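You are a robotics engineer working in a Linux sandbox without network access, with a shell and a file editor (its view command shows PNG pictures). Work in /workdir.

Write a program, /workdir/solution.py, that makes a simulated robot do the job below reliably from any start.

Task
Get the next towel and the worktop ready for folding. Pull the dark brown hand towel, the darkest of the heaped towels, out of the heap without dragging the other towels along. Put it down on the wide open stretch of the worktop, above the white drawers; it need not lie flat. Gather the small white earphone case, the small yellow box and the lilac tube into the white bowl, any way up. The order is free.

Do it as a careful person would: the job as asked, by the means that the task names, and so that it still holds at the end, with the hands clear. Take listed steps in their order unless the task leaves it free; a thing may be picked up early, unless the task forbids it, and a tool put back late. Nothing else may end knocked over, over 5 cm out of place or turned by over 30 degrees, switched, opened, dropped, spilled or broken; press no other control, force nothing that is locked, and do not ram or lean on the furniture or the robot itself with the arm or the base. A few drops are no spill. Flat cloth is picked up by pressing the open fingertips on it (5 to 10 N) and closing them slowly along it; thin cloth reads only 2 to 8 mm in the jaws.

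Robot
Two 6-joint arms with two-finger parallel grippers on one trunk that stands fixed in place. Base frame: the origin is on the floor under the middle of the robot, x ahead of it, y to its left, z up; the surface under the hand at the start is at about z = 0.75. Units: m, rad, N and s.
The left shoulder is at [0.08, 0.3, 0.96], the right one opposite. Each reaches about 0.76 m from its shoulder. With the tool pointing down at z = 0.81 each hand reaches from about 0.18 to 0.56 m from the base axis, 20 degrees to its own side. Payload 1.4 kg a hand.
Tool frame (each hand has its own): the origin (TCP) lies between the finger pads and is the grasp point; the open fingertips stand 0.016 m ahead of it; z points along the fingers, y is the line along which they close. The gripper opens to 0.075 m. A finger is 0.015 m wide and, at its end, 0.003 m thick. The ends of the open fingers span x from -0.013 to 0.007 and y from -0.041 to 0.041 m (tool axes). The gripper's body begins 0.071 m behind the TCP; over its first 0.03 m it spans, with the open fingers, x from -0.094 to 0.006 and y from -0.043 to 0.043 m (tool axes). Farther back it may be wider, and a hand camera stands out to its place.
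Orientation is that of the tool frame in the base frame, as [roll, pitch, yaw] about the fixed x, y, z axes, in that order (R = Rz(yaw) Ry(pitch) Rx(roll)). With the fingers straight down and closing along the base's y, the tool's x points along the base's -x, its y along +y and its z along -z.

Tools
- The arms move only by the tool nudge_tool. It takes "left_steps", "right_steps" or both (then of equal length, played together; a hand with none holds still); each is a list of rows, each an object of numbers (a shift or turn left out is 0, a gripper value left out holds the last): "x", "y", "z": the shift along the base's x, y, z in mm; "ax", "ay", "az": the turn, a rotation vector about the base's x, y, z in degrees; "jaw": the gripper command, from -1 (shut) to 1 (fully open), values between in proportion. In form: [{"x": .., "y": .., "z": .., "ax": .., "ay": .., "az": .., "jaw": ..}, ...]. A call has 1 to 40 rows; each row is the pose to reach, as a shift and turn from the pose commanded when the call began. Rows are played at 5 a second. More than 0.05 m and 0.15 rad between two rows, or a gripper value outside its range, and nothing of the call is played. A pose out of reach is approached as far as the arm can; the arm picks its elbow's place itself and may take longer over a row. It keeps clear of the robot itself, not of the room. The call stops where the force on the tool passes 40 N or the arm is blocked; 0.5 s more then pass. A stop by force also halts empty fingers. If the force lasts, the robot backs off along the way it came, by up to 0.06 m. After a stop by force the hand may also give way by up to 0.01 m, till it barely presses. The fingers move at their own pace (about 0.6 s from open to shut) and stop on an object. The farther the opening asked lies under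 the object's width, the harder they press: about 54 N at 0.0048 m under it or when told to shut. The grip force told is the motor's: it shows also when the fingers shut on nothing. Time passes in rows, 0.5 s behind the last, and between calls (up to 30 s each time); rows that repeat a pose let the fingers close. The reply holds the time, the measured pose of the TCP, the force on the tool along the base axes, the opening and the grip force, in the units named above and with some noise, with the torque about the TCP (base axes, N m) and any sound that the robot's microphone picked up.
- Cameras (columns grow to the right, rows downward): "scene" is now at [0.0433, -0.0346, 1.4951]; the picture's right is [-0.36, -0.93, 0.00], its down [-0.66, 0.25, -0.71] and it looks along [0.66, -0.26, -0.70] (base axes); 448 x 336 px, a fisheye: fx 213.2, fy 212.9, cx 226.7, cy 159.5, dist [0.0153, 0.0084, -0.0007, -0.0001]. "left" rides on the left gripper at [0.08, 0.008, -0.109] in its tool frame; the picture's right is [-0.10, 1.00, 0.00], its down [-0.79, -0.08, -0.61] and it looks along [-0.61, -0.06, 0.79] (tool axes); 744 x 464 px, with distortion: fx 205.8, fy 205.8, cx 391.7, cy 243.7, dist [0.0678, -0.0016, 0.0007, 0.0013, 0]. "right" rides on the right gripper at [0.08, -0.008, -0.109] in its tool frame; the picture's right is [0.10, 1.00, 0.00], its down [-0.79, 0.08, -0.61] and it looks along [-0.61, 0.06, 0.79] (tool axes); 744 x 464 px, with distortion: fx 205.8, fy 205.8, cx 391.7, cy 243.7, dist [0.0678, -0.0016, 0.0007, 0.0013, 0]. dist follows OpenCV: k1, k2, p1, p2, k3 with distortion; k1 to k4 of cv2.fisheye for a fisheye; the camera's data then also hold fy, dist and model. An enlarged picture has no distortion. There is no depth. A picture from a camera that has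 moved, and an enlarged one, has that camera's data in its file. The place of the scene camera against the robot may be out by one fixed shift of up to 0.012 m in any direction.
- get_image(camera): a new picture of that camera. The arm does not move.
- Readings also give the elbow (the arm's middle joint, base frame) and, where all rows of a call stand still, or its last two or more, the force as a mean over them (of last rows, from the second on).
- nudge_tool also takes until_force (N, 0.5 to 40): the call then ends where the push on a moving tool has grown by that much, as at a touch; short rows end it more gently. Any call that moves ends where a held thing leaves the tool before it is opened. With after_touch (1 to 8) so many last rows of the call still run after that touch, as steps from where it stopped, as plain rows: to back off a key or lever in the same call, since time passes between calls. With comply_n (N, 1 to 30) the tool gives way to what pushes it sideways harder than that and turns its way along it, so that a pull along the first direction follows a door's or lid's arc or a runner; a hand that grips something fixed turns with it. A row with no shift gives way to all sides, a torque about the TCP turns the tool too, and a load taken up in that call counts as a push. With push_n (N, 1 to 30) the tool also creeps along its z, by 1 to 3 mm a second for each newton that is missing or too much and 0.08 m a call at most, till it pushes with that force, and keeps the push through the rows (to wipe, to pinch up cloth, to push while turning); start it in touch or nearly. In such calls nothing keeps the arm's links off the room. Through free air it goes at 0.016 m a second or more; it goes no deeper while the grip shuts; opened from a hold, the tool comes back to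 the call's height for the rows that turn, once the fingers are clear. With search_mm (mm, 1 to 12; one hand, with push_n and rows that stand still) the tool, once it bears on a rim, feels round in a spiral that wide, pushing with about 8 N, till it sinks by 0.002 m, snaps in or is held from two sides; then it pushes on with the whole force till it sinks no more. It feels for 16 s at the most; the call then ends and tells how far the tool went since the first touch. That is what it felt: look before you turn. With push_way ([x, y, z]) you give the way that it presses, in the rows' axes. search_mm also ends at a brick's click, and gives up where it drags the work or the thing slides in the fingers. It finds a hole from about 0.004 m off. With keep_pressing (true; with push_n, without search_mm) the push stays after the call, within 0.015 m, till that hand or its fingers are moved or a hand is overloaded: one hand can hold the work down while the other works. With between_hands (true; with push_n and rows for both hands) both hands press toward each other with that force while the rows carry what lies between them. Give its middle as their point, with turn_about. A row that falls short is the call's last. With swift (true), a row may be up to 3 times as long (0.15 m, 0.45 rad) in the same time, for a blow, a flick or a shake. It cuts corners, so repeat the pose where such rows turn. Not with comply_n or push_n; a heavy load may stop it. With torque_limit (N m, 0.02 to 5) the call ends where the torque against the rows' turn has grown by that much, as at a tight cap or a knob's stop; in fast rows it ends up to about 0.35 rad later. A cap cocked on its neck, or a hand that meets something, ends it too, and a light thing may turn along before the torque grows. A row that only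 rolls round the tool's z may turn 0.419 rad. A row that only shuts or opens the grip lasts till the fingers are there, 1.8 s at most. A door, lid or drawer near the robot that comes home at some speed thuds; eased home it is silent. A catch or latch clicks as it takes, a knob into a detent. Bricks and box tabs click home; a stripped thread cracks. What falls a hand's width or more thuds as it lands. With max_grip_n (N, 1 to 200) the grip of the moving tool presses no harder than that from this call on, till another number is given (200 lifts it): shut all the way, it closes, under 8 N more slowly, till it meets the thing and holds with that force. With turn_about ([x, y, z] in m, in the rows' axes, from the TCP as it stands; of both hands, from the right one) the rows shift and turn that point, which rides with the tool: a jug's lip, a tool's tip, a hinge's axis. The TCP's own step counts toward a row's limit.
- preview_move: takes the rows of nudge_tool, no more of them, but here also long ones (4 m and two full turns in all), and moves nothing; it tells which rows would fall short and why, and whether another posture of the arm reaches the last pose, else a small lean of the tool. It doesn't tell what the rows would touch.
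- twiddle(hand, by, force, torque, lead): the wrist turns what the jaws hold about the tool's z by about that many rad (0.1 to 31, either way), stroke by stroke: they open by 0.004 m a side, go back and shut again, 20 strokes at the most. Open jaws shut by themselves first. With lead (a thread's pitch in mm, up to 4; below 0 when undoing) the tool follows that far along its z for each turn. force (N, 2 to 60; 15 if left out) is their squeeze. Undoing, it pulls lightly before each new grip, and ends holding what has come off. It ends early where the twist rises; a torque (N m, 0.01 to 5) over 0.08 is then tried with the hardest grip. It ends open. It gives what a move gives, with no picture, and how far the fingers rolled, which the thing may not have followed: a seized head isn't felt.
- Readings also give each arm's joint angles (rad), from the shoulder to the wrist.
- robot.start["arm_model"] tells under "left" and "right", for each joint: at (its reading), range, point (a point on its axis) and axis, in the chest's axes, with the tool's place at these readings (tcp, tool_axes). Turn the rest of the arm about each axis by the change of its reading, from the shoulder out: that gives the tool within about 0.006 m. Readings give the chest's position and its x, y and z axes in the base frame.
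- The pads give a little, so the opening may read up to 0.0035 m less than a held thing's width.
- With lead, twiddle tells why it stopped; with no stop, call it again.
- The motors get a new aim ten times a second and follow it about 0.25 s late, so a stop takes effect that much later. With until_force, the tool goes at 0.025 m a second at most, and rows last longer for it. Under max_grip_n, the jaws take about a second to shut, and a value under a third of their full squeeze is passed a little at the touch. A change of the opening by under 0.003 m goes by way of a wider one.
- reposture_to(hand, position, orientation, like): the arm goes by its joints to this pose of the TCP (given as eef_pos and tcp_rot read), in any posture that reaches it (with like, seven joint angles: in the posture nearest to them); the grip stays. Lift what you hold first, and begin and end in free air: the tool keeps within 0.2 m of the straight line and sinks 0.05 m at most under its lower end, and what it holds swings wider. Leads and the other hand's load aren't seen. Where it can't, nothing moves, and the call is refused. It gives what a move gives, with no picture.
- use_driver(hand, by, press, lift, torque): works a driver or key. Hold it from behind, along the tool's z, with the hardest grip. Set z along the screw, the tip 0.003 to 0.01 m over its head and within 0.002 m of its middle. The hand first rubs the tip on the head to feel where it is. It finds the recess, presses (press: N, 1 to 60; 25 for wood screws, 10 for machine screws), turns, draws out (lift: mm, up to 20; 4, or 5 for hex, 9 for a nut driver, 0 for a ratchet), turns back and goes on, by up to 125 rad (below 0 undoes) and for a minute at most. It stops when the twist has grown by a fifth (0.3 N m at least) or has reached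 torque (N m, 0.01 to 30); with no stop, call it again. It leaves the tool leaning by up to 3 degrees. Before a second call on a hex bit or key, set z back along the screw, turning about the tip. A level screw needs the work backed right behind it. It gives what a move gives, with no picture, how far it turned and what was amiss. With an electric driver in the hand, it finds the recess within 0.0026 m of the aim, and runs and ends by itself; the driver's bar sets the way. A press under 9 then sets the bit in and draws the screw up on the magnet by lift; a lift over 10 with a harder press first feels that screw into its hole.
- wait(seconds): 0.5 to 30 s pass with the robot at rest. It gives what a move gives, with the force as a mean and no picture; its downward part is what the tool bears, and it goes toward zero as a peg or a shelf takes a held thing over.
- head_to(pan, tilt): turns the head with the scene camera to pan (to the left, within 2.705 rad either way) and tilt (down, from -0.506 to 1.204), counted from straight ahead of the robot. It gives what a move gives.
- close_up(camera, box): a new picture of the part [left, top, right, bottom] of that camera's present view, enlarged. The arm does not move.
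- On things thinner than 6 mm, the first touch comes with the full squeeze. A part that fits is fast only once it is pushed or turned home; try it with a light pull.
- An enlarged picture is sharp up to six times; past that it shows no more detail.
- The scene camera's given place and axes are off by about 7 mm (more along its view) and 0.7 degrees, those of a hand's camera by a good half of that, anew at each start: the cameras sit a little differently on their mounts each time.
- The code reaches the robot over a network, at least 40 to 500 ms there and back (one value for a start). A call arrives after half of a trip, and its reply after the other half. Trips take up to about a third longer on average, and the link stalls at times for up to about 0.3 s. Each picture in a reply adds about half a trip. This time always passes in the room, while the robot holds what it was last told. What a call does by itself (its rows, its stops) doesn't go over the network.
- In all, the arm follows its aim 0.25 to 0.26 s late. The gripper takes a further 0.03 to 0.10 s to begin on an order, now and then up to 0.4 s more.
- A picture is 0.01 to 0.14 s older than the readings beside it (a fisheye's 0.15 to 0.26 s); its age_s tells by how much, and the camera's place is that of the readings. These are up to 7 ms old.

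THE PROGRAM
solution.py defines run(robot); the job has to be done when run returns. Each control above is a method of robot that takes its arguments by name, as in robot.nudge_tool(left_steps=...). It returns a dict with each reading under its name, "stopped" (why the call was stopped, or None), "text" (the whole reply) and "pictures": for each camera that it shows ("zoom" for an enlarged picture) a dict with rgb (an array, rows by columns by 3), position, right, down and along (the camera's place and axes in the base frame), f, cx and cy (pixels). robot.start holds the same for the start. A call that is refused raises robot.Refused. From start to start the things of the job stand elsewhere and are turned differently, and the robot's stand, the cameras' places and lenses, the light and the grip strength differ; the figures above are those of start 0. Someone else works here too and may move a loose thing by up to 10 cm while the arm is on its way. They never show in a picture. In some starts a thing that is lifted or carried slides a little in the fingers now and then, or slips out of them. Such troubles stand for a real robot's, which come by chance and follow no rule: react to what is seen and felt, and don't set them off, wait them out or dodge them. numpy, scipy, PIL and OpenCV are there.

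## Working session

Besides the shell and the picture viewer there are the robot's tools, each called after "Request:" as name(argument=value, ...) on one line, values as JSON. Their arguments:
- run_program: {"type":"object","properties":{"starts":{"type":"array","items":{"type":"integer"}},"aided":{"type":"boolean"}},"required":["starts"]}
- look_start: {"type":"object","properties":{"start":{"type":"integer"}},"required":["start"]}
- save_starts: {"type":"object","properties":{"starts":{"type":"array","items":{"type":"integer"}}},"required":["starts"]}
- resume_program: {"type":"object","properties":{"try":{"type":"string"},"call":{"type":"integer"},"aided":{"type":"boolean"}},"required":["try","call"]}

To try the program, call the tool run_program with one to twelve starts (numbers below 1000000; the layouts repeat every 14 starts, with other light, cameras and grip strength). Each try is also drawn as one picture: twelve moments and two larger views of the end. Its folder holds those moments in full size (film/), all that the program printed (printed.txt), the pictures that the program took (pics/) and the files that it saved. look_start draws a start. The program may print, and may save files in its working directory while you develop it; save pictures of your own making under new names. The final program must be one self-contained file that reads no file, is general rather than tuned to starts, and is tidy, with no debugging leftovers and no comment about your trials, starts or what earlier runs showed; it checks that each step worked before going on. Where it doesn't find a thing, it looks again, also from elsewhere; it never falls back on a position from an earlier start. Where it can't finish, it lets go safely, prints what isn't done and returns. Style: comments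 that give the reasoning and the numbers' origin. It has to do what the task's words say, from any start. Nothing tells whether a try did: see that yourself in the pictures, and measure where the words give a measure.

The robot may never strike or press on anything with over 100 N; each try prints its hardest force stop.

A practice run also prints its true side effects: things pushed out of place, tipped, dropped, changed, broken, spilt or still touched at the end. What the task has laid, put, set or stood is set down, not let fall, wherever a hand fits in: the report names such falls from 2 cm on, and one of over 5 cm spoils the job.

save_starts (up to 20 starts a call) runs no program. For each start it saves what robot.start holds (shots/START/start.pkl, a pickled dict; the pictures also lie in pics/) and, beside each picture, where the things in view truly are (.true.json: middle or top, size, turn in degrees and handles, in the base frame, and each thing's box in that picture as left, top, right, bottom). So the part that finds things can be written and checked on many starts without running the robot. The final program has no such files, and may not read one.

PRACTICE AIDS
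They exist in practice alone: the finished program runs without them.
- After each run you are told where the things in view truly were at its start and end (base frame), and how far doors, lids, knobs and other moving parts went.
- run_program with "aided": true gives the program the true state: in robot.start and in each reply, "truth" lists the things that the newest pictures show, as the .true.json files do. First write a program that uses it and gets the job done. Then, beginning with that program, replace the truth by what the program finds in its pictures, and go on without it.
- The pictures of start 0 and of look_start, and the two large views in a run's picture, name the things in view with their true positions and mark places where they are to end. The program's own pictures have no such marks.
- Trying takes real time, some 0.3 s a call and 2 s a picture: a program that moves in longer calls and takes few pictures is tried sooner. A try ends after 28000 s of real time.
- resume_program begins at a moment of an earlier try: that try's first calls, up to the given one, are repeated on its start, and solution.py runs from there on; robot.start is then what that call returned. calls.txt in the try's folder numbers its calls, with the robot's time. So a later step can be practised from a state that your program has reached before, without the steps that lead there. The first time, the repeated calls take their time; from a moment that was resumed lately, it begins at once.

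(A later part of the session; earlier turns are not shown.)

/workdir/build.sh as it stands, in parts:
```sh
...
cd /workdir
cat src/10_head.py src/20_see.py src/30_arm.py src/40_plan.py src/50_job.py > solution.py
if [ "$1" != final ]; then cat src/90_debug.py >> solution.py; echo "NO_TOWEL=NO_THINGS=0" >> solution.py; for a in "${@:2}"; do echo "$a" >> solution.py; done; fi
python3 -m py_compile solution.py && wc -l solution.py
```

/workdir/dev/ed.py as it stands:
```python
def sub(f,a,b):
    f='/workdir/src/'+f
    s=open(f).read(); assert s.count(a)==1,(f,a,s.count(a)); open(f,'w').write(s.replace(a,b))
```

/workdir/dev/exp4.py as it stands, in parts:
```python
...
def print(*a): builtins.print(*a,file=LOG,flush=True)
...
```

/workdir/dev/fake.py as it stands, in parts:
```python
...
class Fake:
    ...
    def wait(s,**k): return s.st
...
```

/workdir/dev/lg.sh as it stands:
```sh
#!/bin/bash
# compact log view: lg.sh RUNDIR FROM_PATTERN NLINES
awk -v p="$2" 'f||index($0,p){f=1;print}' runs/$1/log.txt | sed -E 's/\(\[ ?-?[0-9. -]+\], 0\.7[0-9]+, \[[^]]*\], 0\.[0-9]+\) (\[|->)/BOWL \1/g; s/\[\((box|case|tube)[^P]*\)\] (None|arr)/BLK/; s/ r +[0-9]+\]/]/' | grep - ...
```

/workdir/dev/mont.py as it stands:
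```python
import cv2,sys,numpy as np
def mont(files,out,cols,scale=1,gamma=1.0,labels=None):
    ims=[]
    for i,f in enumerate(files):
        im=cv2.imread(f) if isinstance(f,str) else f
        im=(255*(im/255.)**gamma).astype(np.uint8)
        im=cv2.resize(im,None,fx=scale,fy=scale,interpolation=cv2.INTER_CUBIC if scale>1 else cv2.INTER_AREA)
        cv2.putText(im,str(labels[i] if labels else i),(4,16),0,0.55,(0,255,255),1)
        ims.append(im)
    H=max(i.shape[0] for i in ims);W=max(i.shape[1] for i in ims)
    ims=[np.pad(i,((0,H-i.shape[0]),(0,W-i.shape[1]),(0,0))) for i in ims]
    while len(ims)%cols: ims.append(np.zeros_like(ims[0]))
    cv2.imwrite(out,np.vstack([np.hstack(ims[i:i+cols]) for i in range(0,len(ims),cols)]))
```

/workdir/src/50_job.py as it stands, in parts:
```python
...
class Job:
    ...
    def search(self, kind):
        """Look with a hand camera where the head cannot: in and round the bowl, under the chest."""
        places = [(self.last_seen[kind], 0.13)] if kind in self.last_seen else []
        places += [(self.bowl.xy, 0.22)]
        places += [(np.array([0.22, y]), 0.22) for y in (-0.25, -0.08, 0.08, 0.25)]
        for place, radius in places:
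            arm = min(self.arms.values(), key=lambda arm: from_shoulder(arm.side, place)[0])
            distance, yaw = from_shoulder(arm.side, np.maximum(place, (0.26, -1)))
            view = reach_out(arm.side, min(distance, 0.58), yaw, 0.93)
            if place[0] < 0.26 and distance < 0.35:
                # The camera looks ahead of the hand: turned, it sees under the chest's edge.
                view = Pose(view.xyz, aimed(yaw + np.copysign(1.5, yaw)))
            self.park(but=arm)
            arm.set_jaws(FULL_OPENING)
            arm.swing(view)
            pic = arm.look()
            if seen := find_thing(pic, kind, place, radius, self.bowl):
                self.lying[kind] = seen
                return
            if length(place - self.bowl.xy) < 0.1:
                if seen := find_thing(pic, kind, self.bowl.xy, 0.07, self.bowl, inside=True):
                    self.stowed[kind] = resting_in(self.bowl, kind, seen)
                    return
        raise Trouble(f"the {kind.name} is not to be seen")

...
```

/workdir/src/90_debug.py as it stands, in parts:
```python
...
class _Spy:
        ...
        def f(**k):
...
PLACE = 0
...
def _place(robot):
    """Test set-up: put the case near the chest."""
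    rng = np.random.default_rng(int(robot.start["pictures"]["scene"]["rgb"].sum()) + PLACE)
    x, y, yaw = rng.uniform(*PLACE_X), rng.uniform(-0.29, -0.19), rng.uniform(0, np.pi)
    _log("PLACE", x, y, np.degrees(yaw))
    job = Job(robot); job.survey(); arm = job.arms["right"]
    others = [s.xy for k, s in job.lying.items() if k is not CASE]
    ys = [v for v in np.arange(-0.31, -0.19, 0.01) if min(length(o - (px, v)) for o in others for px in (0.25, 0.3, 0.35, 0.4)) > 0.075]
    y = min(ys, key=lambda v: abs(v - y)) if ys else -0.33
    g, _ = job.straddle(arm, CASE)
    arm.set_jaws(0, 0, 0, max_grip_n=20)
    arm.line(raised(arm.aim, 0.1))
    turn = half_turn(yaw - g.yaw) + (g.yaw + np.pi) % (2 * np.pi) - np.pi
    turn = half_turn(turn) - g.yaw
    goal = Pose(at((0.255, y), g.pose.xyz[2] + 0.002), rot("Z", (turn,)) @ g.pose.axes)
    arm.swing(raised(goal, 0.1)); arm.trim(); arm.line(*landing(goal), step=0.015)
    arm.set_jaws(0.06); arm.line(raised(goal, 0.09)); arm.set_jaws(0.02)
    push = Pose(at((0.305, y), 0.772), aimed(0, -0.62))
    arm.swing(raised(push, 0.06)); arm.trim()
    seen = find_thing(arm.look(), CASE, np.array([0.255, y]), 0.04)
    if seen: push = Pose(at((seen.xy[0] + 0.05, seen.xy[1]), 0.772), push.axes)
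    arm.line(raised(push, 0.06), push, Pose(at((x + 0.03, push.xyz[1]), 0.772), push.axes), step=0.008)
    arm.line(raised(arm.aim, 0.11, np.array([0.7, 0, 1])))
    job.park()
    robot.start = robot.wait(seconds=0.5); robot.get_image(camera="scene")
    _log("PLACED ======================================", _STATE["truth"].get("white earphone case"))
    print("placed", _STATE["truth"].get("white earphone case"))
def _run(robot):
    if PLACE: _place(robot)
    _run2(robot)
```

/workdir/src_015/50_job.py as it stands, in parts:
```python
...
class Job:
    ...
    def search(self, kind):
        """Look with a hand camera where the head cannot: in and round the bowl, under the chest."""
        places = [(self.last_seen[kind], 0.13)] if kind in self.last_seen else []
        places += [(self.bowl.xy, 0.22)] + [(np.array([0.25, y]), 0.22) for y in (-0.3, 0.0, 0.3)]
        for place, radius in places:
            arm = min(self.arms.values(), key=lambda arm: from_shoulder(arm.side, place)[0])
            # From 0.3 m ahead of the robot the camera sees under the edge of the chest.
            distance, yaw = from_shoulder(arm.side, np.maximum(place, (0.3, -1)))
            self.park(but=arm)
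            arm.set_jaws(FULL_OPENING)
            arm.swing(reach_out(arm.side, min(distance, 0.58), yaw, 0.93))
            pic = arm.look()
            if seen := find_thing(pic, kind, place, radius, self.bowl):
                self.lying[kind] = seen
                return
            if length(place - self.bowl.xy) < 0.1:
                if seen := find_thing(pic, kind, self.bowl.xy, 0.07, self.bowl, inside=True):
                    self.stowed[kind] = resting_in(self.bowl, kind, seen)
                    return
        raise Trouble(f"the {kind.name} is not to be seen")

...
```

```bash
cd /workdir && dev/lg.sh 025_start120 PLACED 62 | grep -v "pic box\|pic tube"
```

```text
[  53.4] PLACED ====================================== [0.175, -0.269, 0.763]
[  54.3] #44 right 1 rows at [ 0.036 -0.599  1.021] w 0.0196 g 0.0 F [-0.5, -4.5, 3.2]  
[  55.1] #46 left 1 rows at [0.236 0.449 1.02 ] w 0.0749 g 0.0 F [1.6, 2.4, 1.7]  
[  56.2] find_bowl pic [0.35 0.  ] 0.500 -> ([0.476 0.034], 0.750, [-0.001 -0.001], 0.896)
[  56.2] find_thing pic case [0.35 0.  ] 0.500 BOWL -> None
[  61.4] find_thing pic case [0.35 0.  ] 0.500 BOWL -> None
[  64.5] find_thing pic case [0.35 0.  ] 0.500 BOWL -> None
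[  66.5] #53 left 1 rows at [0.236 0.449 1.02 ] w 0.0749 g 0.1 F [2.2, 2.6, 1.0]  
[  69.9] #55 left 14 rows at [0.473 0.033 0.932] w 0.0749 g 0.0 F [-10.3, 7.9, -3.7]  
[  69.9] find_thing pic case [0.476 0.034] 0.220 BOWL -> None
[  69.9] find_thing pic case [0.476 0.034] 0.070 BOWL -> None
[  74.7] #58 left 14 rows at [0.241 0.448 1.017] w 0.0749 g 0.0 F [3.4, 1.9, 2.6]  
[  75.8] #59 right 1 rows at [ 0.036 -0.599  1.021] w 0.0745 g 0.0 F [-0.3, 0.2, 0.0]  
[  80.5] #61 right 20 rows at [ 0.278 -0.379  0.966] w 0.0745 g 0.1 F [3.6, -0.9, 1.1]  
[  82.9] #63 right 9 rows at [ 0.259 -0.25   0.933] w 0.0745 g 0.1 F [3.3, 0.5, 1.5]  
[  82.9] find_thing pic case [ 0.22 -0.25] 0.220 BOWL -> None
[  84.6] #65 right 1 rows at [ 0.259 -0.25   0.933] w 0.0745 g 0.1 F [2.6, 0.4, 1.0]  
[  86.2] #67 right 5 rows at [ 0.257 -0.081  0.934] w 0.0745 g 0.1 F [-2.3, -5.9, -1.8]  
[  86.2] find_thing pic case [ 0.22 -0.08] 0.220 BOWL -> ([ 0.182 -0.248], 0.000, 0.818)
[  86.2] search  case -> None
[  86.2] plan_grasp right case ([ 0.182 -0.248], 0.000, 0.818) BOWL BLK -> (P([ 0.182 -0.248  0.77 ] lean 30 hd -0), [0.577 0.    1.   ], 0.000, case, 0.065, 0.756)
[  86.2] plan_grasp left case ([ 0.182 -0.248], 0.000, 0.818) BOWL BLK -> (P([ 0.182 -0.241  0.781] lean 26 hd 4), [0. 0. 1.], 0.000, case, 0.065, 1.597)
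[  86.2] plan_grasp right case ([ 0.182 -0.248], 0.000, 0.818) BOWL BLK -> (P([ 0.182 -0.248  0.77 ] lean 30 hd -0), [0.577 0.    1.   ], 0.000, case, 0.065, 0.756)
[  88.4] #69 right 1 rows at [ 0.258 -0.081  0.934] w 0.0648 g 0.2 F [-2.0, -2.6, -0.6]  
[  93.0] #71 right 20 rows at [ 0.251 -0.248  0.893] w 0.0648 g 0.0 F [-1.4, -0.9, 0.5]  
[  93.0] find_thing pic case [ 0.182 -0.248] 0.130 BOWL -> ([ 0.184 -0.263], 0.052, 0.726)
[  93.0] plan_grasp right case ([ 0.184 -0.263], 0.052, 0.726) BOWL BLK -> (P([ 0.184 -0.263  0.77 ] lean 30 hd 3), [0.577 0.03  1.   ], 0.052, case, 0.065, 0.801)
[  95.3] #74 right 6 rows at [ 0.215 -0.26   0.832] w 0.0648 g 0.0 F [0.6, 0.3, 1.5]  
[  95.3] find_thing pic case [ 0.184 -0.263] 0.040 -> ([ 0.178 -0.266], 0.105, 0.507)
[  95.3] plan_grasp right case ([ 0.178 -0.266], 0.105, 0.507) BOWL BLK -> (P([ 0.178 -0.266  0.77 ] lean 30 hd 6), [0.574 0.06  1.   ], 0.105, case, 0.065, 1.076)
[  98.0] #77 right 9 rows at [ 0.179 -0.268  0.769] w 0.0648 g 0.0 F [-0.1, -0.7, 2.8]  
[  98.0] find_thing pic case [ 0.178 -0.266] 0.040 -> None
[  98.0] straddle  right case -> ((P([ 0.178 -0.266  0.77 ] lean 30 hd 6), [0.574 0.06  1.   ], 0.105, case, 0.065, 1.076), -0.001)
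[ 101.9] #79 right 3 rows at [ 0.177 -0.268  0.768] w 0.0304 g 17.9 F [-0.9, 0.3, 0.5]  
[ 103.9] #81 right 7 rows at [ 0.236 -0.26   0.868] w 0.0304 g 17.2 F [-0.7, 0.3, -2.3]  
[ 103.9]       TRUTH white earphone case [0.23, -0.261, 0.863] yaw 4.0 tilt 3
[ 103.9] plan_release right case arr BOWL [] None -> (P([0.453 0.011 0.89 ] lean 12 hd 9), P([0.478 0.015 0.784] lean 12 hd 9), (case, [ 0.013 -0.018], 0.154, 0.042))
[ 107.4] #83 right 13 rows at [0.453 0.009 0.886] w 0.0304 g 17.0 F [-7.7, -6.7, -2.2]  
[ 107.4]       TRUTH white earphone case [0.451, 0.001, 0.87] yaw 8.0 tilt 44
[ 107.4] find_bowl pic [0.476 0.034] 0.120 -> ([0.482 0.044], 0.753, [-0.003 -0.04 ], 0.743)
[ 107.4] plan_release right case arr BOWL [] arr -> (P([0.449 0.019 0.891] lean 12 hd 9), P([0.474 0.023 0.785] lean 12 hd 9), (case, [ 0.003 -0.02 ], 0.161, 0.042))
[ 111.2] #86 right 11 rows at [0.474 0.023 0.799] w 0.0304 g 17.5 F [6.2, 6.0, 5.3]  
[ 111.2]       TRUTH white earphone case [0.471, 0.016, 0.785] yaw 9.0 tilt 43
[ 112.1] #87 right 1 rows at [0.476 0.025 0.794] w 0.0406 g 0.0 F [2.4, 1.6, 2.6]  
[ 112.1]       TRUTH white earphone case [0.478, 0.017, 0.77] yaw 9.0 tilt 0
[ 113.9] #89 right 6 rows at [0.449 0.015 0.879] w 0.0406 g 0.0 F [7.3, 6.1, -1.3]  
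[ 113.9] find_bowl pic [0.476 0.034] 0.120 [0.449 0.015 0.879] -> ([0.483 0.044], 0.752, [ 0.009 -0.036], 0.774)
[ 113.9] find_thing pic case [0.483 0.044] 0.050 BOWL -> ([0.482 0.031], 0.367, 0.838)
[ 113.9] plan_grasp right box ([ 0.372 -0.063], 2.304, 0.956) BOWL BLK -> (P([ 0.372 -0.063  0.767] lean 20 hd 132), [ 0. -0.  1.], 2.304, box, 0.062, 0.448)
[ 113.9] plan_grasp left box ([ 0.372 -0.063], 2.304, 0.956) BOWL BLK -> (P([ 0.372 -0.063  0.767] lean 10 hd -48), [-0.  0.  1.], 5.445, box, 0.050, 0.274)
[ 119.7] #92 right 20 rows at [ 0.231 -0.618  0.998] w 0.0406 g 0.0 F [3.0, -3.5, 1.1]  
[ 121.4] #94 right 5 rows at [ 0.037 -0.601  1.014] w 0.0406 g 0.0 F [-0.3, -7.3, 3.7]  
[ 121.4] plan_grasp left box ([ 0.372 -0.063], 2.304, 0.956) BOWL BLK -> (P([ 0.372 -0.063  0.767] lean 10 hd -48), [-0.  0.  1.], 5.445, box, 0.050, 0.274)
[ 122.4] #95 left 1 rows at [0.24  0.447 1.017] w 0.05 g 0.2 F [2.4, 1.0, 0.4]  
[ 126.4] #97 left 17 rows at [ 0.37  -0.063  0.889] w 0.05 g 0.2 F [1.7, -2.5, 1.4]  
[ 126.4] plan_grasp left box ([ 0.367 -0.067], 2.251, 0.967) BOWL BLK -> (P([ 0.367 -0.067  0.767] lean 10 hd -51), [-0.  0.  1.], 5.393, box, 0.062, 0.165)
[ 127.6] #99 left 1 rows at [ 0.37  -0.064  0.89 ] w 0.0619 g 0.2 F [-4.3, 4.8, -0.3]  
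[ 129.2] #101 left 5 rows at [ 0.37  -0.067  0.829] w 0.0619 g 0.0 F [-2.2, 3.3, 1.8]  
```

```bash
cd /workdir && ls runs/025_start117/pics | tr '\n' ' ' | tail -c 900; python3 - <<'E'
import sys; sys.path.insert(0,'dev')
from mont import mont
import glob
d='runs/025_start117/pics/'
fs=sorted(glob.glob(d+'*_right.png'))
print([f[-13:] for f in fs])
sel=[d+'086_right.png',d+'091_right.png']
import re
late=[f for f in fs if 280<int(f[-13:-10])<330]
print(late)
mont(sel+late[:4],'view/m.png',2,1.0,0.8,[f[-13:] for f in sel+late[:4]])
E
```

```text
08_zoom.png 210_zoom.json 210_zoom.png 215_left.json 215_left.png 224_right.json 224_right.png 228_right.json 228_right.png 239_left.json 239_left.png 243_left.json 243_left.png 250_zoom.json 250_zoom.png 252_zoom.json 252_zoom.png 254_zoom.json 254_zoom.png 259_left.json 259_left.png 267_right.json 267_right.png 271_right.json 271_right.png 276_right.json 276_right.png 279_right.json 279_right.png 283_zoom.json 283_zoom.png 285_zoom.json 285_zoom.png 288_zoom.json 288_zoom.png 294_left.json 294_left.png 297_left.json 297_left.png 300_left.json 300_left.png 307_left.json 307_left.png 313_left.json 313_left.png 319_right.json 319_right.png 322_right.json 322_right.png 326_right.json 326_right.png 332_right.json 332_right.png 338_right.json 338_right.png 345_zoom.json 345_zoom.png 347_zoom.json 347_zoom.png 349_zoom.json 349_zoom.png 351_zoom.json 351_zoom.png 353_scene.json 353_scene.png ['000_right.png', '015_right.png', '018_right.png', '024_right.png', '028_right.png', '031_right.png', '048_right.png', '086_right.png', '091_right.png', '134_right.png', '138_right.png', '179_right.png', '184_right.png', '224_right.png', '228_right.png', '267_right.png', '271_right.png', '276_right.png', '279_right.png', '319_right.png', '322_right.png',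 '326_right.png', '332_right.png', '338_right.png']
['runs/025_start117/pics/319_right.png', 'runs/025_start117/pics/322_right.png', 'runs/025_start117/pics/326_right.png']
```

View /workdir/view/m.png

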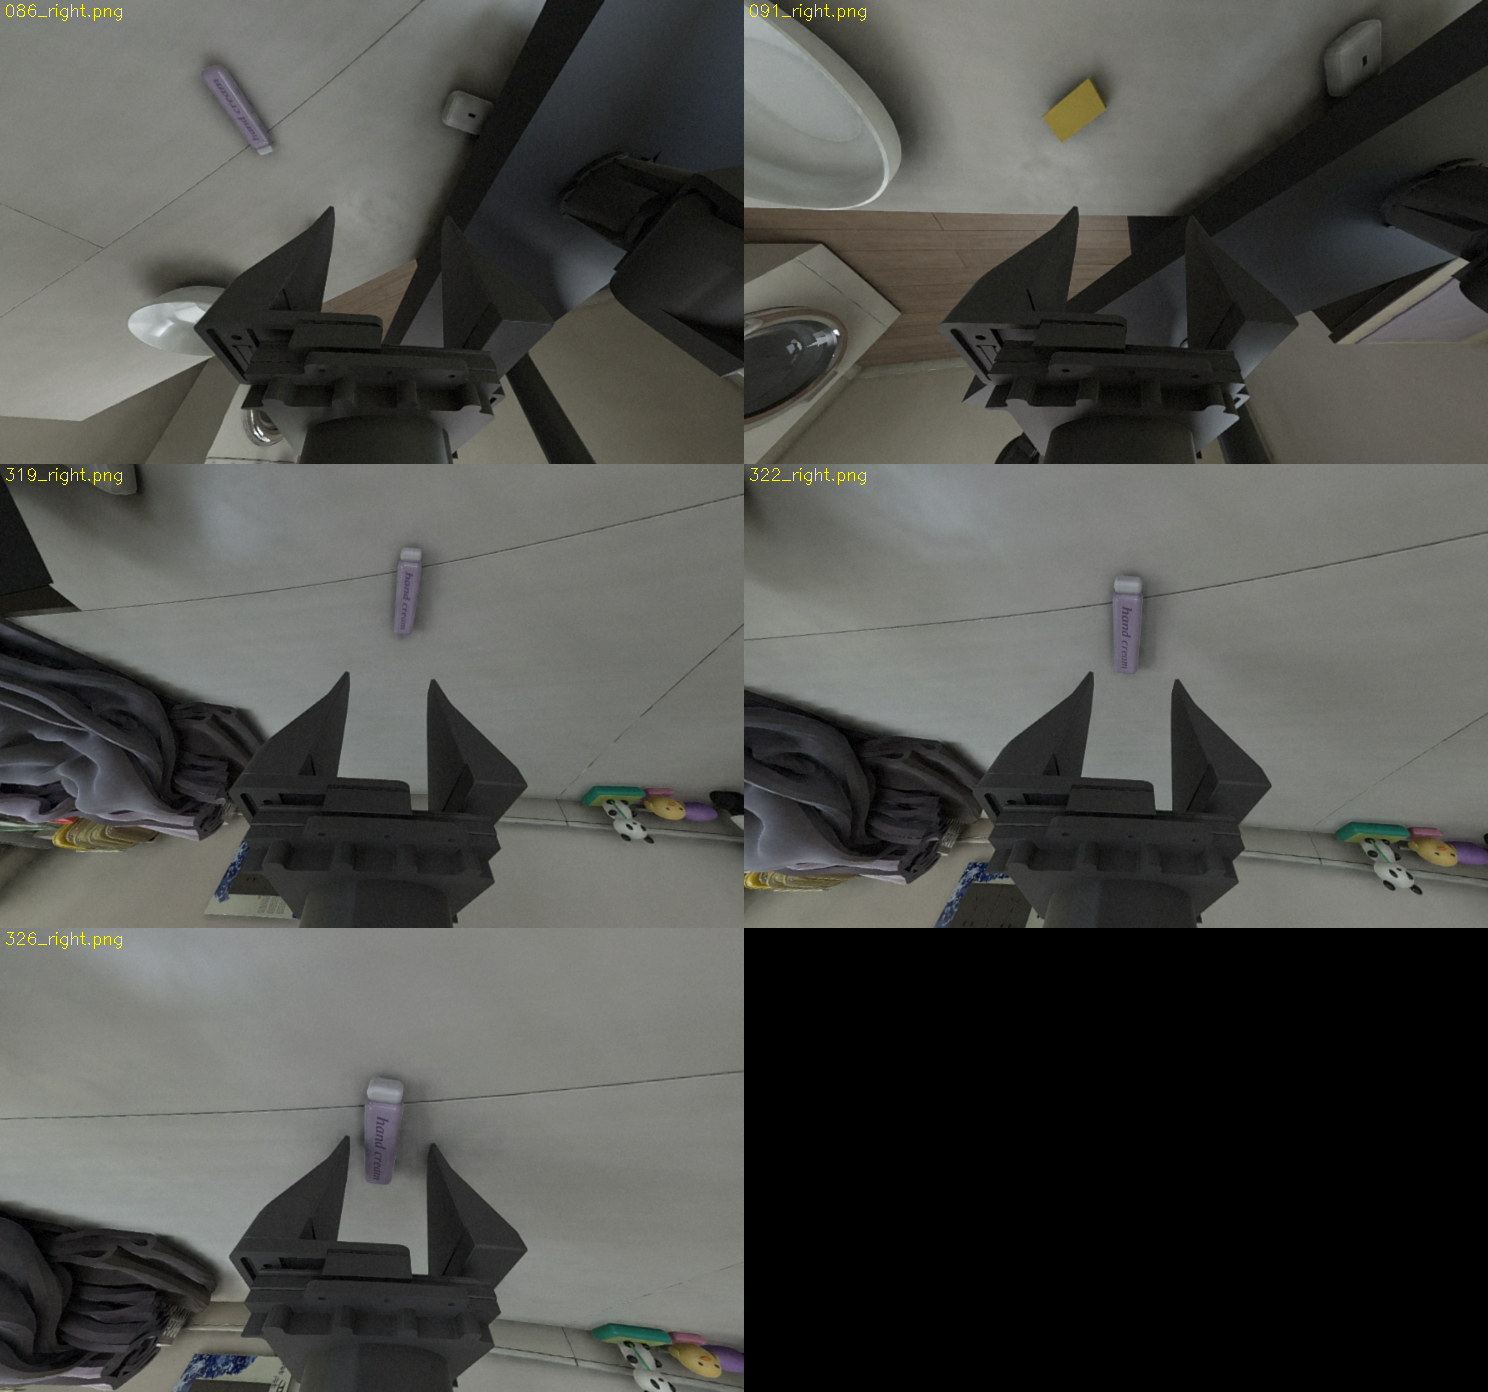

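```bash
cd /workdir && dev/lg.sh 025_start118 PLACED 56 | grep -v "pic box\|pic tube" | tail -38; dev/lg.sh 025_start114 "PLACE " 100 | tail -14
```

```text
[ 118.8] search  case -> None
[ 118.8] plan_grasp right case ([ 0.186 -0.301], 1.571, 1.134) BOWL BLK -> (P([ 0.186 -0.301  0.77 ] lean 30 hd -0), [ 0.577 -0.     1.   ], 6.283, case, 0.074, 1.389)
[ 118.8] plan_grasp left case ([ 0.186 -0.301], 1.571, 1.134) BOWL BLK -> None
[ 118.8] plan_grasp right case ([ 0.186 -0.301], 1.571, 1.134) BOWL BLK -> (P([ 0.186 -0.301  0.77 ] lean 30 hd -0), [ 0.577 -0.     1.   ], 6.283, case, 0.074, 1.389)
[ 121.6] #77 right 1 rows at [ 0.259 -0.249  0.935] w 0.0748 g 0.1 F [1.7, -0.1, 0.5]  
[ 126.0] #79 right 16 rows at [ 0.253 -0.3    0.895] w 0.0748 g 0.1 F [-3.4, 1.5, -0.1]  
[ 126.0] find_thing pic case [ 0.186 -0.301] 0.130 BOWL -> ([ 0.173 -0.286], 1.571, 1.160)
[ 126.0] plan_grasp right case ([ 0.173 -0.286], 1.571, 1.160) BOWL BLK -> (P([ 0.173 -0.286  0.77 ] lean 30 hd -0), [ 0.577 -0.     1.   ], 6.283, case, 0.074, 1.693)
[ 129.5] #82 right 6 rows at [ 0.208 -0.289  0.827] w 0.0748 g 0.0 F [0.4, -1.1, 1.7]  
[ 129.5] find_thing pic case [ 0.173 -0.286] 0.040 -> ([ 0.18  -0.283], 1.676, 1.118)
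[ 129.5] plan_grasp right case ([ 0.18  -0.283], 1.676, 1.118) BOWL BLK -> (P([ 0.18  -0.283  0.77 ] lean 30 hd 6), [0.574 0.06  1.   ], 6.388, case, 0.074, 1.773)
[ 133.3] #85 right 9 rows at [ 0.184 -0.283  0.774] w 0.0748 g 0.0 F [2.8, 0.4, 5.1]  
[ 133.3] find_thing pic case [ 0.18  -0.283] 0.040 -> ([ 0.183 -0.282], 1.571, 0.644)
[ 133.3] straddle  right case -> ((P([ 0.18  -0.283  0.77 ] lean 30 hd 6), [0.574 0.06  1.   ], 6.388, case, 0.074, 1.773), -0.001)
[ 137.1] #87 right 3 rows at [ 0.184 -0.285  0.773] w 0.054 g 15.7 F [1.0, -0.7, 4.0]  
[ 139.8] #89 right 7 rows at [ 0.24  -0.28   0.871] w 0.054 g 16.2 F [-0.6, -0.1, -2.6]  
[ 139.8]       TRUTH white earphone case [0.242, -0.277, 0.86] yaw -93.0 tilt 1
[ 139.8] plan_release right case arr BOWL [] None -> (P([0.448 0.081 0.89 ] lean 24 hd 15), P([0.472 0.088 0.784] lean 24 hd 15), (case, [ 0.015 -0.017], 0.255, 0.042))
[ 144.2] #91 right 15 rows at [0.447 0.078 0.892] w 0.054 g 16.3 F [-9.8, -12.3, -3.4]  
[ 144.2]       TRUTH white earphone case [0.448, 0.082, 0.891] yaw -81.0 tilt 51
[ 144.2] find_bowl pic [0.475 0.109] 0.120 -> ([0.47  0.098], 0.746, [-0.07  -0.004], 0.756)
[ 144.2] plan_release right case arr BOWL [] arr -> (P([0.443 0.07  0.888] lean 24 hd 14), P([0.468 0.076 0.782] lean 24 hd 14), (case, [ 0.015 -0.017], 0.246, 0.042))
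[ 144.2]       TRUTH white earphone case [0.45, 0.084, 0.89] yaw -81.0 tilt 51
[ 149.3] #94 right 12 rows at [0.469 0.077 0.788] w 0.054 g 16.8 F [-0.1, 1.4, 1.2]  
[ 149.3]       TRUTH white earphone case [0.47, 0.082, 0.788] yaw -81.0 tilt 52
[ 150.6] #95 right 1 rows at [0.469 0.077 0.788] w 0.064 g 0.1 F [0.8, 0.9, 0.8]  
[ 150.6]       TRUTH white earphone case [0.462, 0.085, 0.774] yaw -81.0 tilt 82
[ 153.2] #97 right 6 rows at [0.444 0.067 0.877] w 0.064 g 0.0 F [0.4, -0.4, -2.3]  
[ 153.2]       TRUTH white earphone case [0.463, 0.081, 0.775] yaw -74.0 tilt 79
[ 153.2] find_bowl pic [0.475 0.109] 0.120 [0.444 0.067 0.877] -> ([0.469 0.095], 0.746, [-0.049 -0.005], 0.829)
[ 153.2] find_thing pic case [0.469 0.095] 0.050 BOWL -> None
[ 153.2] find_thing pic case [0.469 0.095] 0.200 BOWL -> None
[ 153.2] plan_grasp right box ([ 0.353 -0.096], 1.466, 0.940) BOWL BLK -> (P([ 0.353 -0.096  0.767] lean 10 hd 84), [-0. -0.  1.], 1.466, box, 0.062, 0.401)
[ 153.2] plan_grasp left box ([ 0.353 -0.096], 1.466, 0.940) BOWL BLK -> (P([ 0.353 -0.096  0.767] lean 10 hd -96), [0. 0. 1.], 4.608, box, 0.062, 0.176)
[ 160.9] #100 right 20 rows at [ 0.303 -0.599  0.985] w 0.064 g 0.1 F [6.1, -6.8, 3.7]  
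[ 163.6] #102 right 7 rows at [ 0.037 -0.603  1.019] w 0.064 g 0.0 F [1.1, -0.6, 0.5]  
[ 163.6] plan_grasp left box ([ 0.353 -0.096], 1.466, 0.940) BOWL BLK -> (P([ 0.353 -0.096  0.767] lean 10 hd -96), [0. 0. 1.], 4.608, box, 0.062, 0.176)
[ 164.9] #103 left 1 rows at [0.236 0.448 1.021] w 0.062 g 0.0 F [1.0, 1.1, 0.7]  
[  20.3] plan_grasp right case ([ 0.317 -0.336], 1.780, 1.058) BOWL BLK -> (P([ 0.317 -0.336  0.767] lean 10 hd -78), [-0.  0.  1.], 4.922, case, 0.065, 0.508)
[  22.1] #21 right 3 rows at [ 0.317 -0.335  0.888] w 0.0648 g 0.0 F [-3.5, 1.1, -2.4]  
[  22.1] find_thing pic case [ 0.317 -0.336] 0.130 BOWL -> ([ 0.313 -0.332], 1.780, 1.177)
[  22.1] plan_grasp right case ([ 0.313 -0.332], 1.780, 1.177) BOWL BLK -> (P([ 0.313 -0.332  0.767] lean 10 hd -78), [-0.  0.  1.], 4.922, case, 0.065, 0.384)
[  24.4] #24 right 5 rows at [ 0.314 -0.334  0.825] w 0.0648 g 0.0 F [0.4, -0.9, 1.0]  
[  24.4] find_thing pic case [ 0.313 -0.332] 0.040 -> ([ 0.311 -0.329], 1.780, 1.144)
[  24.4] plan_grasp right case ([ 0.311 -0.329], 1.780, 1.144) BOWL BLK -> (P([ 0.311 -0.329  0.767] lean 10 hd -78), [-0.  0.  1.], 4.922, case, 0.065, 0.385)
[  27.2] #27 right 9 rows at [ 0.313 -0.331  0.77 ] w 0.0648 g 0.0 F [-0.9, -1.5, 2.7]  
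[  27.2] find_thing pic case [ 0.311 -0.329] 0.040 -> ([ 0.311 -0.324], 1.833, 0.838)
[  27.2] straddle  right case -> ((P([ 0.311 -0.329  0.767] lean 10 hd -78), [-0.  0.  1.], 4.922, case, 0.065, 0.385), -0.008)
[  30.5] #29 right 3 rows at [ 0.311 -0.33   0.769] w 0.0304 g 18.6 F [-0.5, -1.1, 2.3]  
[  33.0] #31 right 4 rows at [ 0.31  -0.329  0.866] w 0.0044 g 0.0 F [0.4, 0.0, 0.1] stopped in row 4 (right hand): the held thing left the tool; the commanded pose is now the measured one 
[  33.0]       TRUTH white earphone case [0.301, -0.428, 0.763] yaw 57.0 tilt 180
[  34.6] #32 wait {'seconds': 1}
```

```bash
cd /workdir && python3 - <<'E'
import sys; sys.path.insert(0,'dev')
from ed import sub
sub('90_debug.py','rng.uniform(-0.29, -0.19), rng.uniform(0, np.pi)','rng.uniform(-0.29, -0.19), rng.choice([-1, 1]) * rng.uniform(0.45, 0.9)')
sub('90_debug.py','''    if PLACE: _place(robot)
''','''    if PLACE:
        try: _place(robot)
        except Trouble as t: print("harness:", t); robot.start = robot.wait(seconds=1); return
''')
sub('50_job.py','np.maximum(place, (0.26, -1))','np.maximum(place, (0.3, -1))')
E
./build.sh debug NO_TOWEL=1 PLACE=1 "PLACE_X=(0.175,0.2)"
```

```text
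1364 solution.py
```

Request:
run_program(starts=[108,112,114,118,120,123], aided=true)

```text
start 108: the program ran to its end; ended at 171 s after 136 calls; force stops 0; side effects: none; picture: runs/026_start108/film.png
truly, at the start (base frame, m): dark brown hand towel middle [0.309, -0.806, 0.763], its own corners [[0.274, -0.958, 0.753], [0.143, -0.686, 0.754], [0.143, -0.756, 0.754], [0.241, -0.961, 0.759]], 27% lying open; folding top top [0.573, -0.346, 0.75], turned -135.0 degrees; white earphone case middle [0.267, -0.209, 0.763], turned -158.0 degrees; white bowl middle [0.547, -0.043, 0.781], turned 47.0 degrees; yellow plaster box middle [0.391, -0.151, 0.763], turned 38.0 degrees; lilac hand cream tube middle [0.457, -0.22, 0.758], turned 23.0 degrees; top white drawer unit drawer middle [0.353, -0.31, 0.639], slid to 0.0 (shut 0.0, open 0.475); slate grey hand towel middle [0.172, -0.77, 0.816], its own corners [[0.312, -0.848, 0.837], [0.051, -0.611, 0.735], [-0.019, -0.74, 0.819], [0.194, -0.993, 0.753]], 26% lying open
truly, at the end (base frame, m): dark brown hand towel middle [0.309, -0.806, 0.763], its own corners [[0.274, -0.958, 0.753], [0.143, -0.686, 0.754], [0.143, -0.756, 0.754], [0.241, -0.961, 0.759]], 27% lying open; folding top top [0.573, -0.346, 0.75], turned -135.0 degrees; white earphone case middle [0.552, -0.052, 0.77], turned -177.0 degrees; white bowl middle [0.546, -0.042, 0.781], turned 48.0 degrees; yellow plaster box middle [0.541, -0.006, 0.778], turned 117.0 degrees; lilac hand cream tube middle [0.532, -0.053, 0.792], turned 100.0 degrees; slate grey hand towel middle [0.172, -0.77, 0.816], its own corners [[0.312, -0.848, 0.837], [0.051, -0.611, 0.735], [-0.019, -0.74, 0.819], [0.194, -0.993, 0.753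]], 26% lying open; black brush case middle [-0.178, -0.684, 0.788], turned -135.0 degrees; dark mauve bath towel middle [0.141, -0.84, 0.792], its own corners [[0.357, -0.88, 0.778], [-0.071, -0.828, 0.753], [-0.057, -0.733, 0.808], [0.364, -0.775, 0.849]], 11% lying open; clear box lid middle [-0.237, -0.736, 0.833], turned to -0.0 degrees (shut 0.0, open 100.0); grey make-up box middle [-0.223, -0.73, 0.786], turned -135.0 degrees; mauve grey bath towel middle [0.117, -0.922, 0.827], its own corners [[0.372, -0.911, 0.808], [-0.093, -0.777, 0.81], [-0.115, -0.859, 0.808], [0.361, -0.877, 0.881]], 13% lying open; clear storage box middle [-0.235, -0.738, 0.79], turned -135.0 degrees; face towel carton middle [-0.276, -0.787, 0.789], turned -135.0 degrees
truly, parts that move: top white drawer unit drawer slides from 0 (shut) to 475 (open) mm: 0 at the start, 0 to 0 on the way, 0 at the end; clear box lid turns from 0 (shut) to 100 (open) degrees: -0 at the start, -0 to -0 on the way, -0 at the end; second white drawer unit drawer slides from 0 (shut) to 475 (open) mm: -0 at the start, -0 to -0 on the way, -0 at the end; third white drawer unit drawer slides from 0 (shut) to 475 (open) mm: 0 at the start, 0 to 0 on the way, 0 at the end; trolley castor turns from 0 (shut) to 360 (open) degrees: 0 at the start, 0 to 0 on the way, 0 at the end; trolley wheel turns from 0 (shut) to 360 (open) degrees: 0 at the start, 0 to 0 on the way, 0 at the end; right white cupboard door turns from 0 (shut) to 108 (open) degrees: 0 at the start, 0 to 0 on the way, 0 at the end
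placed [0.189, -0.289, 0.763]
Not done: the brown towel is not on the open worktop

start 112: the program ran to its end; ended at 46 s after 27 calls; force stops 0; side effects: earphone case is still touched; picture: runs/026_start112/film.png
truly, at the start (base frame, m): dark brown hand towel middle [0.38, -0.735, 0.763], its own corners [[0.344, -0.887, 0.753], [0.214, -0.615, 0.754], [0.214, -0.685, 0.754], [0.312, -0.89, 0.759]], 27% lying open; folding top top [0.644, -0.276, 0.75], turned -135.0 degrees; white earphone case middle [0.285, -0.19, 0.763], turned -94.0 degrees; white bowl middle [0.643, -0.007, 0.781], turned -120.0 degrees; yellow plaster box middle [0.438, -0.081, 0.763], turned 50.0 degrees; lilac hand cream tube middle [0.531, -0.249, 0.758], turned 174.0 degrees; top white drawer unit drawer middle [0.424, -0.24, 0.639], slid to 0.0 (shut 0.0, open 0.475)
truly, at the end (base frame, m): dark brown hand towel middle [0.38, -0.735, 0.763], its own corners [[0.344, -0.887, 0.753], [0.214, -0.615, 0.754], [0.214, -0.685, 0.754], [0.312, -0.89, 0.759]], 27% lying open; folding top top [0.644, -0.276, 0.75], turned -135.0 degrees; white earphone case middle [0.257, -0.282, 0.787], turned 149.0 degrees; white bowl middle [0.643, -0.007, 0.781], turned -120.0 degrees; yellow plaster box middle [0.438, -0.081, 0.763], turned 50.0 degrees; lilac hand cream tube middle [0.531, -0.249, 0.758], turned 174.0 degrees; top white drawer unit drawer middle [0.424, -0.24, 0.639], slid to 0.0 (shut 0.0, open 0.475); second white drawer unit drawer middle [0.424, -0.24, 0.509], slid to -0.0 (shut 0.0, open 0.475); slate grey hand towel middle [0.242, -0.699, 0.816], its own corners [[0.383, -0.777, 0.837], [0.122, -0.541, 0.735], [0.052, -0.669, 0.819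], [0.264, -0.922, 0.753]], 26% lying open; third white drawer unit drawer middle [0.424, -0.24, 0.379], slid to 0.0 (shut 0.0, open 0.475)
truly, parts that move: top white drawer unit drawer slides from 0 (shut) to 475 (open) mm: 0 at the start, 0 to 0 on the way, 0 at the end; clear box lid turns from 0 (shut) to 100 (open) degrees: -0 at the start, -0 to -0 on the way, -0 at the end; pale blue case lid turns from 0 (shut) to 100 (open) degrees: -0 at the start, -0 to -0 on the way, -0 at the end; second white drawer unit drawer slides from 0 (shut) to 475 (open) mm: -0 at the start, -0 to -0 on the way, -0 at the end; third white drawer unit drawer slides from 0 (shut) to 475 (open) mm: 0 at the start, 0 to 0 on the way, 0 at the end
harness: the right arm fell short

start 114: the program ran to its end; ended at 29 s after 22 calls; force stops 0; side effects: none; picture: runs/026_start114/film.png
truly, at the start (base frame, m): dark brown hand towel middle [0.274, -0.77, 0.763], its own corners [[0.238, -0.922, 0.753], [0.108, -0.651, 0.754], [0.108, -0.721, 0.754], [0.205, -0.925, 0.759]], 27% lying open; folding top top [0.537, -0.311, 0.75], turned -135.0 degrees; white earphone case middle [0.234, -0.282, 0.763], turned -80.0 degrees; white bowl middle [0.485, 0.067, 0.781], turned 85.0 degrees; yellow plaster box middle [0.353, -0.076, 0.763], turned 140.0 degrees; lilac hand cream tube middle [0.457, -0.178, 0.758], turned 129.0 degrees; top white drawer unit drawer middle [0.318, -0.275, 0.639], slid to 0.0 (shut 0.0, open 0.475)
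truly, at the end (base frame, m): dark brown hand towel middle [0.274, -0.77, 0.763], its own corners [[0.238, -0.922, 0.753], [0.108, -0.651, 0.754], [0.108, -0.721, 0.754], [0.205, -0.925, 0.759]], 27% lying open; folding top top [0.537, -0.311, 0.75], turned -135.0 degrees; white earphone case middle [0.229, -0.291, 0.763], turned -81.0 degrees; white bowl middle [0.485, 0.067, 0.781], turned 85.0 degrees; yellow plaster box middle [0.353, -0.076, 0.763], turned 140.0 degrees; lilac hand cream tube middle [0.457, -0.178, 0.758], turned 129.0 degrees; top white drawer unit drawer middle [0.318, -0.275, 0.639], slid to 0.0 (shut 0.0, open 0.475); second white drawer unit drawer middle [0.318, -0.275, 0.509], slid to -0.0 (shut 0.0, open 0.475)
truly, parts that move: top white drawer unit drawer slides from 0 (shut) to 475 (open) mm: 0 at the start, 0 to 0 on the way, 0 at the end; clear box lid turns from 0 (shut) to 100 (open) degrees: -0 at the start, -0 to -0 on the way, -0 at the end; second white drawer unit drawer slides from 0 (shut) to 475 (open) mm: -0 at the start, -0 to -0 on the way, -0 at the end; third white drawer unit drawer slides from 0 (shut) to 475 (open) mm: 0 at the start, 0 to 0 on the way, 0 at the end
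harness: stopped in row 4 (right hand): the held thing left the tool; the commanded pose is now the measured one

start 118: the program ran to its end; ended at 212 s after 128 calls; force stops 0; side effects: none; picture: runs/026_start118/film.png
truly, at the start (base frame, m): dark brown hand towel middle [0.274, -0.77, 0.763], its own corners [[0.238, -0.922, 0.753], [0.107, -0.651, 0.754], [0.108, -0.721, 0.754], [0.205, -0.925, 0.759]], 27% lying open; folding top top [0.537, -0.311, 0.75], turned -135.0 degrees; white earphone case middle [0.268, -0.255, 0.763], turned 116.0 degrees; white bowl middle [0.473, 0.094, 0.781], turned 142.0 degrees; yellow plaster box middle [0.351, -0.108, 0.763], turned 174.0 degrees; lilac hand cream tube middle [0.373, -0.229, 0.758], turned 76.0 degrees; top white drawer unit drawer middle [0.318, -0.275, 0.639], slid to 0.0 (shut 0.0, open 0.475); slate grey hand towel middle [0.136, -0.734, 0.816], its own corners [[0.277, -0.812, 0.837], [0.016, -0.576, 0.735], [-0.055, -0.704, 0.819], [0.158, -0.957, 0.753]], 26% lying open
truly, at the end (base frame, m): dark brown hand towel middle [0.274, -0.77, 0.763], its own corners [[0.238, -0.922, 0.753], [0.107, -0.651, 0.754], [0.108, -0.721, 0.754], [0.205, -0.925, 0.759]], 27% lying open; folding top top [0.537, -0.311, 0.75], turned -135.0 degrees; white earphone case middle [0.483, 0.086, 0.77], turned 110.0 degrees; white bowl middle [0.473, 0.094, 0.781], turned 142.0 degrees; yellow plaster box middle [0.453, 0.125, 0.779], turned -57.0 degrees; lilac hand cream tube middle [0.455, 0.09, 0.788], turned 124.0 degrees; slate grey hand towel middle [0.136, -0.734, 0.816], its own corners [[0.277, -0.812, 0.837], [0.016, -0.576, 0.735], [-0.055, -0.704, 0.819], [0.158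, -0.957, 0.753]], 26% lying open; dark mauve bath towel middle [0.105, -0.804, 0.792], its own corners [[0.322, -0.845, 0.778], [-0.107, -0.792, 0.753], [-0.092, -0.698, 0.808], [0.329, -0.74, 0.849]], 11% lying open; black brush case middle [-0.214, -0.649, 0.788], turned -135.0 degrees; mauve grey bath towel middle [0.081, -0.887, 0.827], its own corners [[0.337, -0.876, 0.808], [-0.129, -0.742, 0.81], [-0.151, -0.824, 0.808], [0.325, -0.841, 0.881]], 13% lying open; clear box lid middle [-0.272, -0.701, 0.833], turned to -0.0 degrees (shut 0.0, open 100.0); grey make-up box middle [-0.259, -0.694, 0.786], turned -135.0 degrees; clear storage box middle [-0.271, -0.702, 0.79], turned -135.0 degrees; face towel carton middle [-0.312, -0.752, 0.789], turned -135.0 degrees; black lipstick middle [-0.007, -1.006, 0.825], turned -35.0 degrees
truly, parts that move: top white drawer unit drawer slides from 0 (shut) to 475 (open) mm: 0 at the start, 0 to 0 on the way, 0 at the end; clear box lid turns from 0 (shut) to 100 (open) degrees: -0 at the start, -0 to -0 on the way, -0 at the end; second white drawer unit drawer slides from 0 (shut) to 475 (open) mm: -0 at the start, -0 to -0 on the way, -0 at the end; third white drawer unit drawer slides from 0 (shut) to 475 (open) mm: 0 at the start, 0 to 0 on the way, 0 at the end; trolley castor turns from 0 (shut) to 360 (open) degrees: 0 at the start, 0 to 0 on the way, 0 at the end; trolley wheel turns from 0 (shut) to 360 (open) degrees: 0 at the start, 0 to 0 on the way, 0 at the end; right white cupboard door turns from 0 (shut) to 108 (open) degrees: 0 at the start, 0 to 0 on the way, 0 at the end
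placed [0.209, -0.28, 0.763]
Not done: the brown towel is not on the open worktop

start 120: the program ran to its end; ended at 158 s after 129 calls; force stops 0; side effects: none; picture: runs/026_start120/film.png
truly, at the start (base frame, m): dark brown hand towel middle [0.309, -0.735, 0.763], its own corners [[0.274, -0.887, 0.753], [0.143, -0.615, 0.754], [0.143, -0.685, 0.754], [0.241, -0.89, 0.759]], 27% lying open; folding top top [0.573, -0.276, 0.75], turned -135.0 degrees; white earphone case middle [0.3, -0.171, 0.763], turned 60.0 degrees; white bowl middle [0.481, 0.03, 0.781], turned 47.0 degrees; yellow plaster box middle [0.374, -0.064, 0.763], turned -139.0 degrees; lilac hand cream tube middle [0.391, -0.184, 0.758], turned -147.0 degrees; top white drawer unit drawer middle [0.353, -0.24, 0.639], slid to 0.0 (shut 0.0, open 0.475); slate grey hand towel middle [0.172, -0.699, 0.816], its own corners [[0.312, -0.777, 0.837], [0.051, -0.541, 0.735], [-0.019, -0.669, 0.819], [0.194, -0.922, 0.753]], 26% lying open
truly, at the end (base frame, m): dark brown hand towel middle [0.309, -0.735, 0.763], its own corners [[0.274, -0.887, 0.753], [0.143, -0.615, 0.754], [0.143, -0.685, 0.754], [0.241, -0.89, 0.759]], 27% lying open; folding top top [0.573, -0.276, 0.75], turned -135.0 degrees; white earphone case middle [0.489, 0.02, 0.773], turned 102.0 degrees; white bowl middle [0.481, 0.03, 0.781], turned 47.0 degrees; yellow plaster box middle [0.451, 0.026, 0.775], turned -167.0 degrees; lilac hand cream tube middle [0.461, 0.011, 0.798], turned -52.0 degrees; slate grey hand towel middle [0.172, -0.699, 0.816], its own corners [[0.312, -0.777, 0.837], [0.051, -0.541, 0.735], [-0.019, -0.669, 0.819], [0.194, -0.922, 0.753]], 26% lying open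; dark mauve bath towel middle [0.141, -0.769, 0.792], its own corners [[0.357, -0.809, 0.778], [-0.071, -0.757, 0.753], [-0.057, -0.663, 0.808], [0.364, -0.705, 0.849]], 11% lying open; black brush case middle [-0.178, -0.614, 0.788], turned -135.0 degrees; mauve grey bath towel middle [0.117, -0.852, 0.827], its own corners [[0.372, -0.84, 0.808], [-0.093, -0.706, 0.81], [-0.115, -0.788, 0.808], [0.361, -0.806, 0.881]], 13% lying open; clear box lid middle [-0.237, -0.666, 0.833], turned to -0.0 degrees (shut 0.0, open 100.0); grey make-up box middle [-0.223, -0.659, 0.786], turned -135.0 degrees; clear storage box middle [-0.235, -0.667, 0.79], turned -135.0 degrees; face towel carton middle [-0.276, -0.716, 0.789], turned -135.0 degrees; black lipstick middle [0.028, -0.97, 0.825], turned -35.0 degrees; black hair clip middle [-0.187, -0.873, 0.758], turned -151.0 degrees
truly, parts that move: top white drawer unit drawer slides from 0 (shut) to 475 (open) mm: 0 at the start, 0 to 0 on the way, 0 at the end; clear box lid turns from 0 (shut) to 100 (open) degrees: -0 at the start, -0 to -0 on the way, -0 at the end; second white drawer unit drawer slides from 0 (shut) to 475 (open) mm: -0 at the start, -0 to -0 on the way, -0 at the end; third white drawer unit drawer slides from 0 (shut) to 475 (open) mm: 0 at the start, 0 to 0 on the way, 0 at the end; trolley castor turns from 0 (shut) to 360 (open) degrees: 0 at the start, 0 to 0 on the way, 0 at the end; trolley wheel turns from 0 (shut) to 360 (open) degrees: 0 at the start, 0 to 0 on the way, 0 at the end; right white cupboard door turns from 0 (shut) to 108 (open) degrees: 0 at the start, 0 to 0 on the way, 0 at the end
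placed [0.198, -0.288, 0.763]
Not done: the brown towel is not on the open worktop

start 123: the program ran to its end; ended at 178 s after 138 calls; force stops 0; side effects: none; picture: runs/026_start123/film.png
truly, at the start (base frame, m): dark brown hand towel middle [0.274, -0.77, 0.763], its own corners [[0.238, -0.922, 0.753], [0.108, -0.651, 0.754], [0.108, -0.721, 0.754], [0.205, -0.925, 0.759]], 27% lying open; folding top top [0.537, -0.311, 0.75], turned -135.0 degrees; white earphone case middle [0.308, -0.18, 0.763], turned 168.0 degrees; white bowl middle [0.482, -0.003, 0.781], turned 39.0 degrees; yellow plaster box middle [0.319, -0.074, 0.763], turned 58.0 degrees; lilac hand cream tube middle [0.35, -0.255, 0.758], turned -140.0 degrees; top white drawer unit drawer middle [0.318, -0.275, 0.639], slid to 0.0 (shut 0.0, open 0.475)
truly, at the end (base frame, m): dark brown hand towel middle [0.274, -0.77, 0.763], its own corners [[0.238, -0.922, 0.753], [0.108, -0.651, 0.754], [0.108, -0.721, 0.754], [0.205, -0.925, 0.759]], 27% lying open; folding top top [0.537, -0.311, 0.75], turned -135.0 degrees; white earphone case middle [0.489, -0.004, 0.77], turned 180.0 degrees; white bowl middle [0.482, -0.003, 0.781], turned 39.0 degrees; yellow plaster box middle [0.447, -0.005, 0.791], turned 92.0 degrees; lilac hand cream tube middle [0.495, -0.034, 0.787], turned -38.0 degrees; slate grey hand towel middle [0.136, -0.734, 0.816], its own corners [[0.277, -0.812, 0.837], [0.016, -0.576, 0.735], [-0.055, -0.704, 0.819], [0.158, -0.957, 0.753]], 26% lying open; dark mauve bath towel middle [0.106, -0.804, 0.792], its own corners [[0.322, -0.845, 0.778], [-0.107, -0.792, 0.753], [-0.092, -0.698, 0.808], [0.329, -0.74, 0.849]], 11% lying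 open; black brush case middle [-0.213, -0.649, 0.788], turned -135.0 degrees; mauve grey bath towel middle [0.081, -0.887, 0.827], its own corners [[0.337, -0.876, 0.808], [-0.129, -0.742, 0.81], [-0.151, -0.824, 0.808], [0.326, -0.841, 0.881]], 13% lying open; clear box lid middle [-0.272, -0.701, 0.833], turned to -0.0 degrees (shut 0.0, open 100.0); grey make-up box middle [-0.259, -0.694, 0.786], turned -135.0 degrees; clear storage box middle [-0.271, -0.702, 0.79], turned -135.0 degrees; face towel carton middle [-0.312, -0.752, 0.789], turned -135.0 degrees
truly, parts that move: top white drawer unit drawer slides from 0 (shut) to 475 (open) mm: 0 at the start, 0 to 0 on the way, 0 at the end; clear box lid turns from 0 (shut) to 100 (open) degrees: -0 at the start, -0 to -0 on the way, -0 at the end; second white drawer unit drawer slides from 0 (shut) to 475 (open) mm: -0 at the start, -0 to -0 on the way, -0 at the end; third white drawer unit drawer slides from 0 (shut) to 475 (open) mm: 0 at the start, 0 to 0 on the way, 0 at the end; trolley castor turns from 0 (shut) to 360 (open) degrees: 0 at the start, 0 to 0 on the way, 0 at the end; trolley wheel turns from 0 (shut) to 360 (open) degrees: 0 at the start, 0 to 0 on the way, 0 at the end; right white cupboard door turns from 0 (shut) to 108 (open) degrees: 0 at the start, 0 to 0 on the way, 0 at the end
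placed [0.177, -0.317, 0.763]
Not done: the brown towel is not on the open worktop
```

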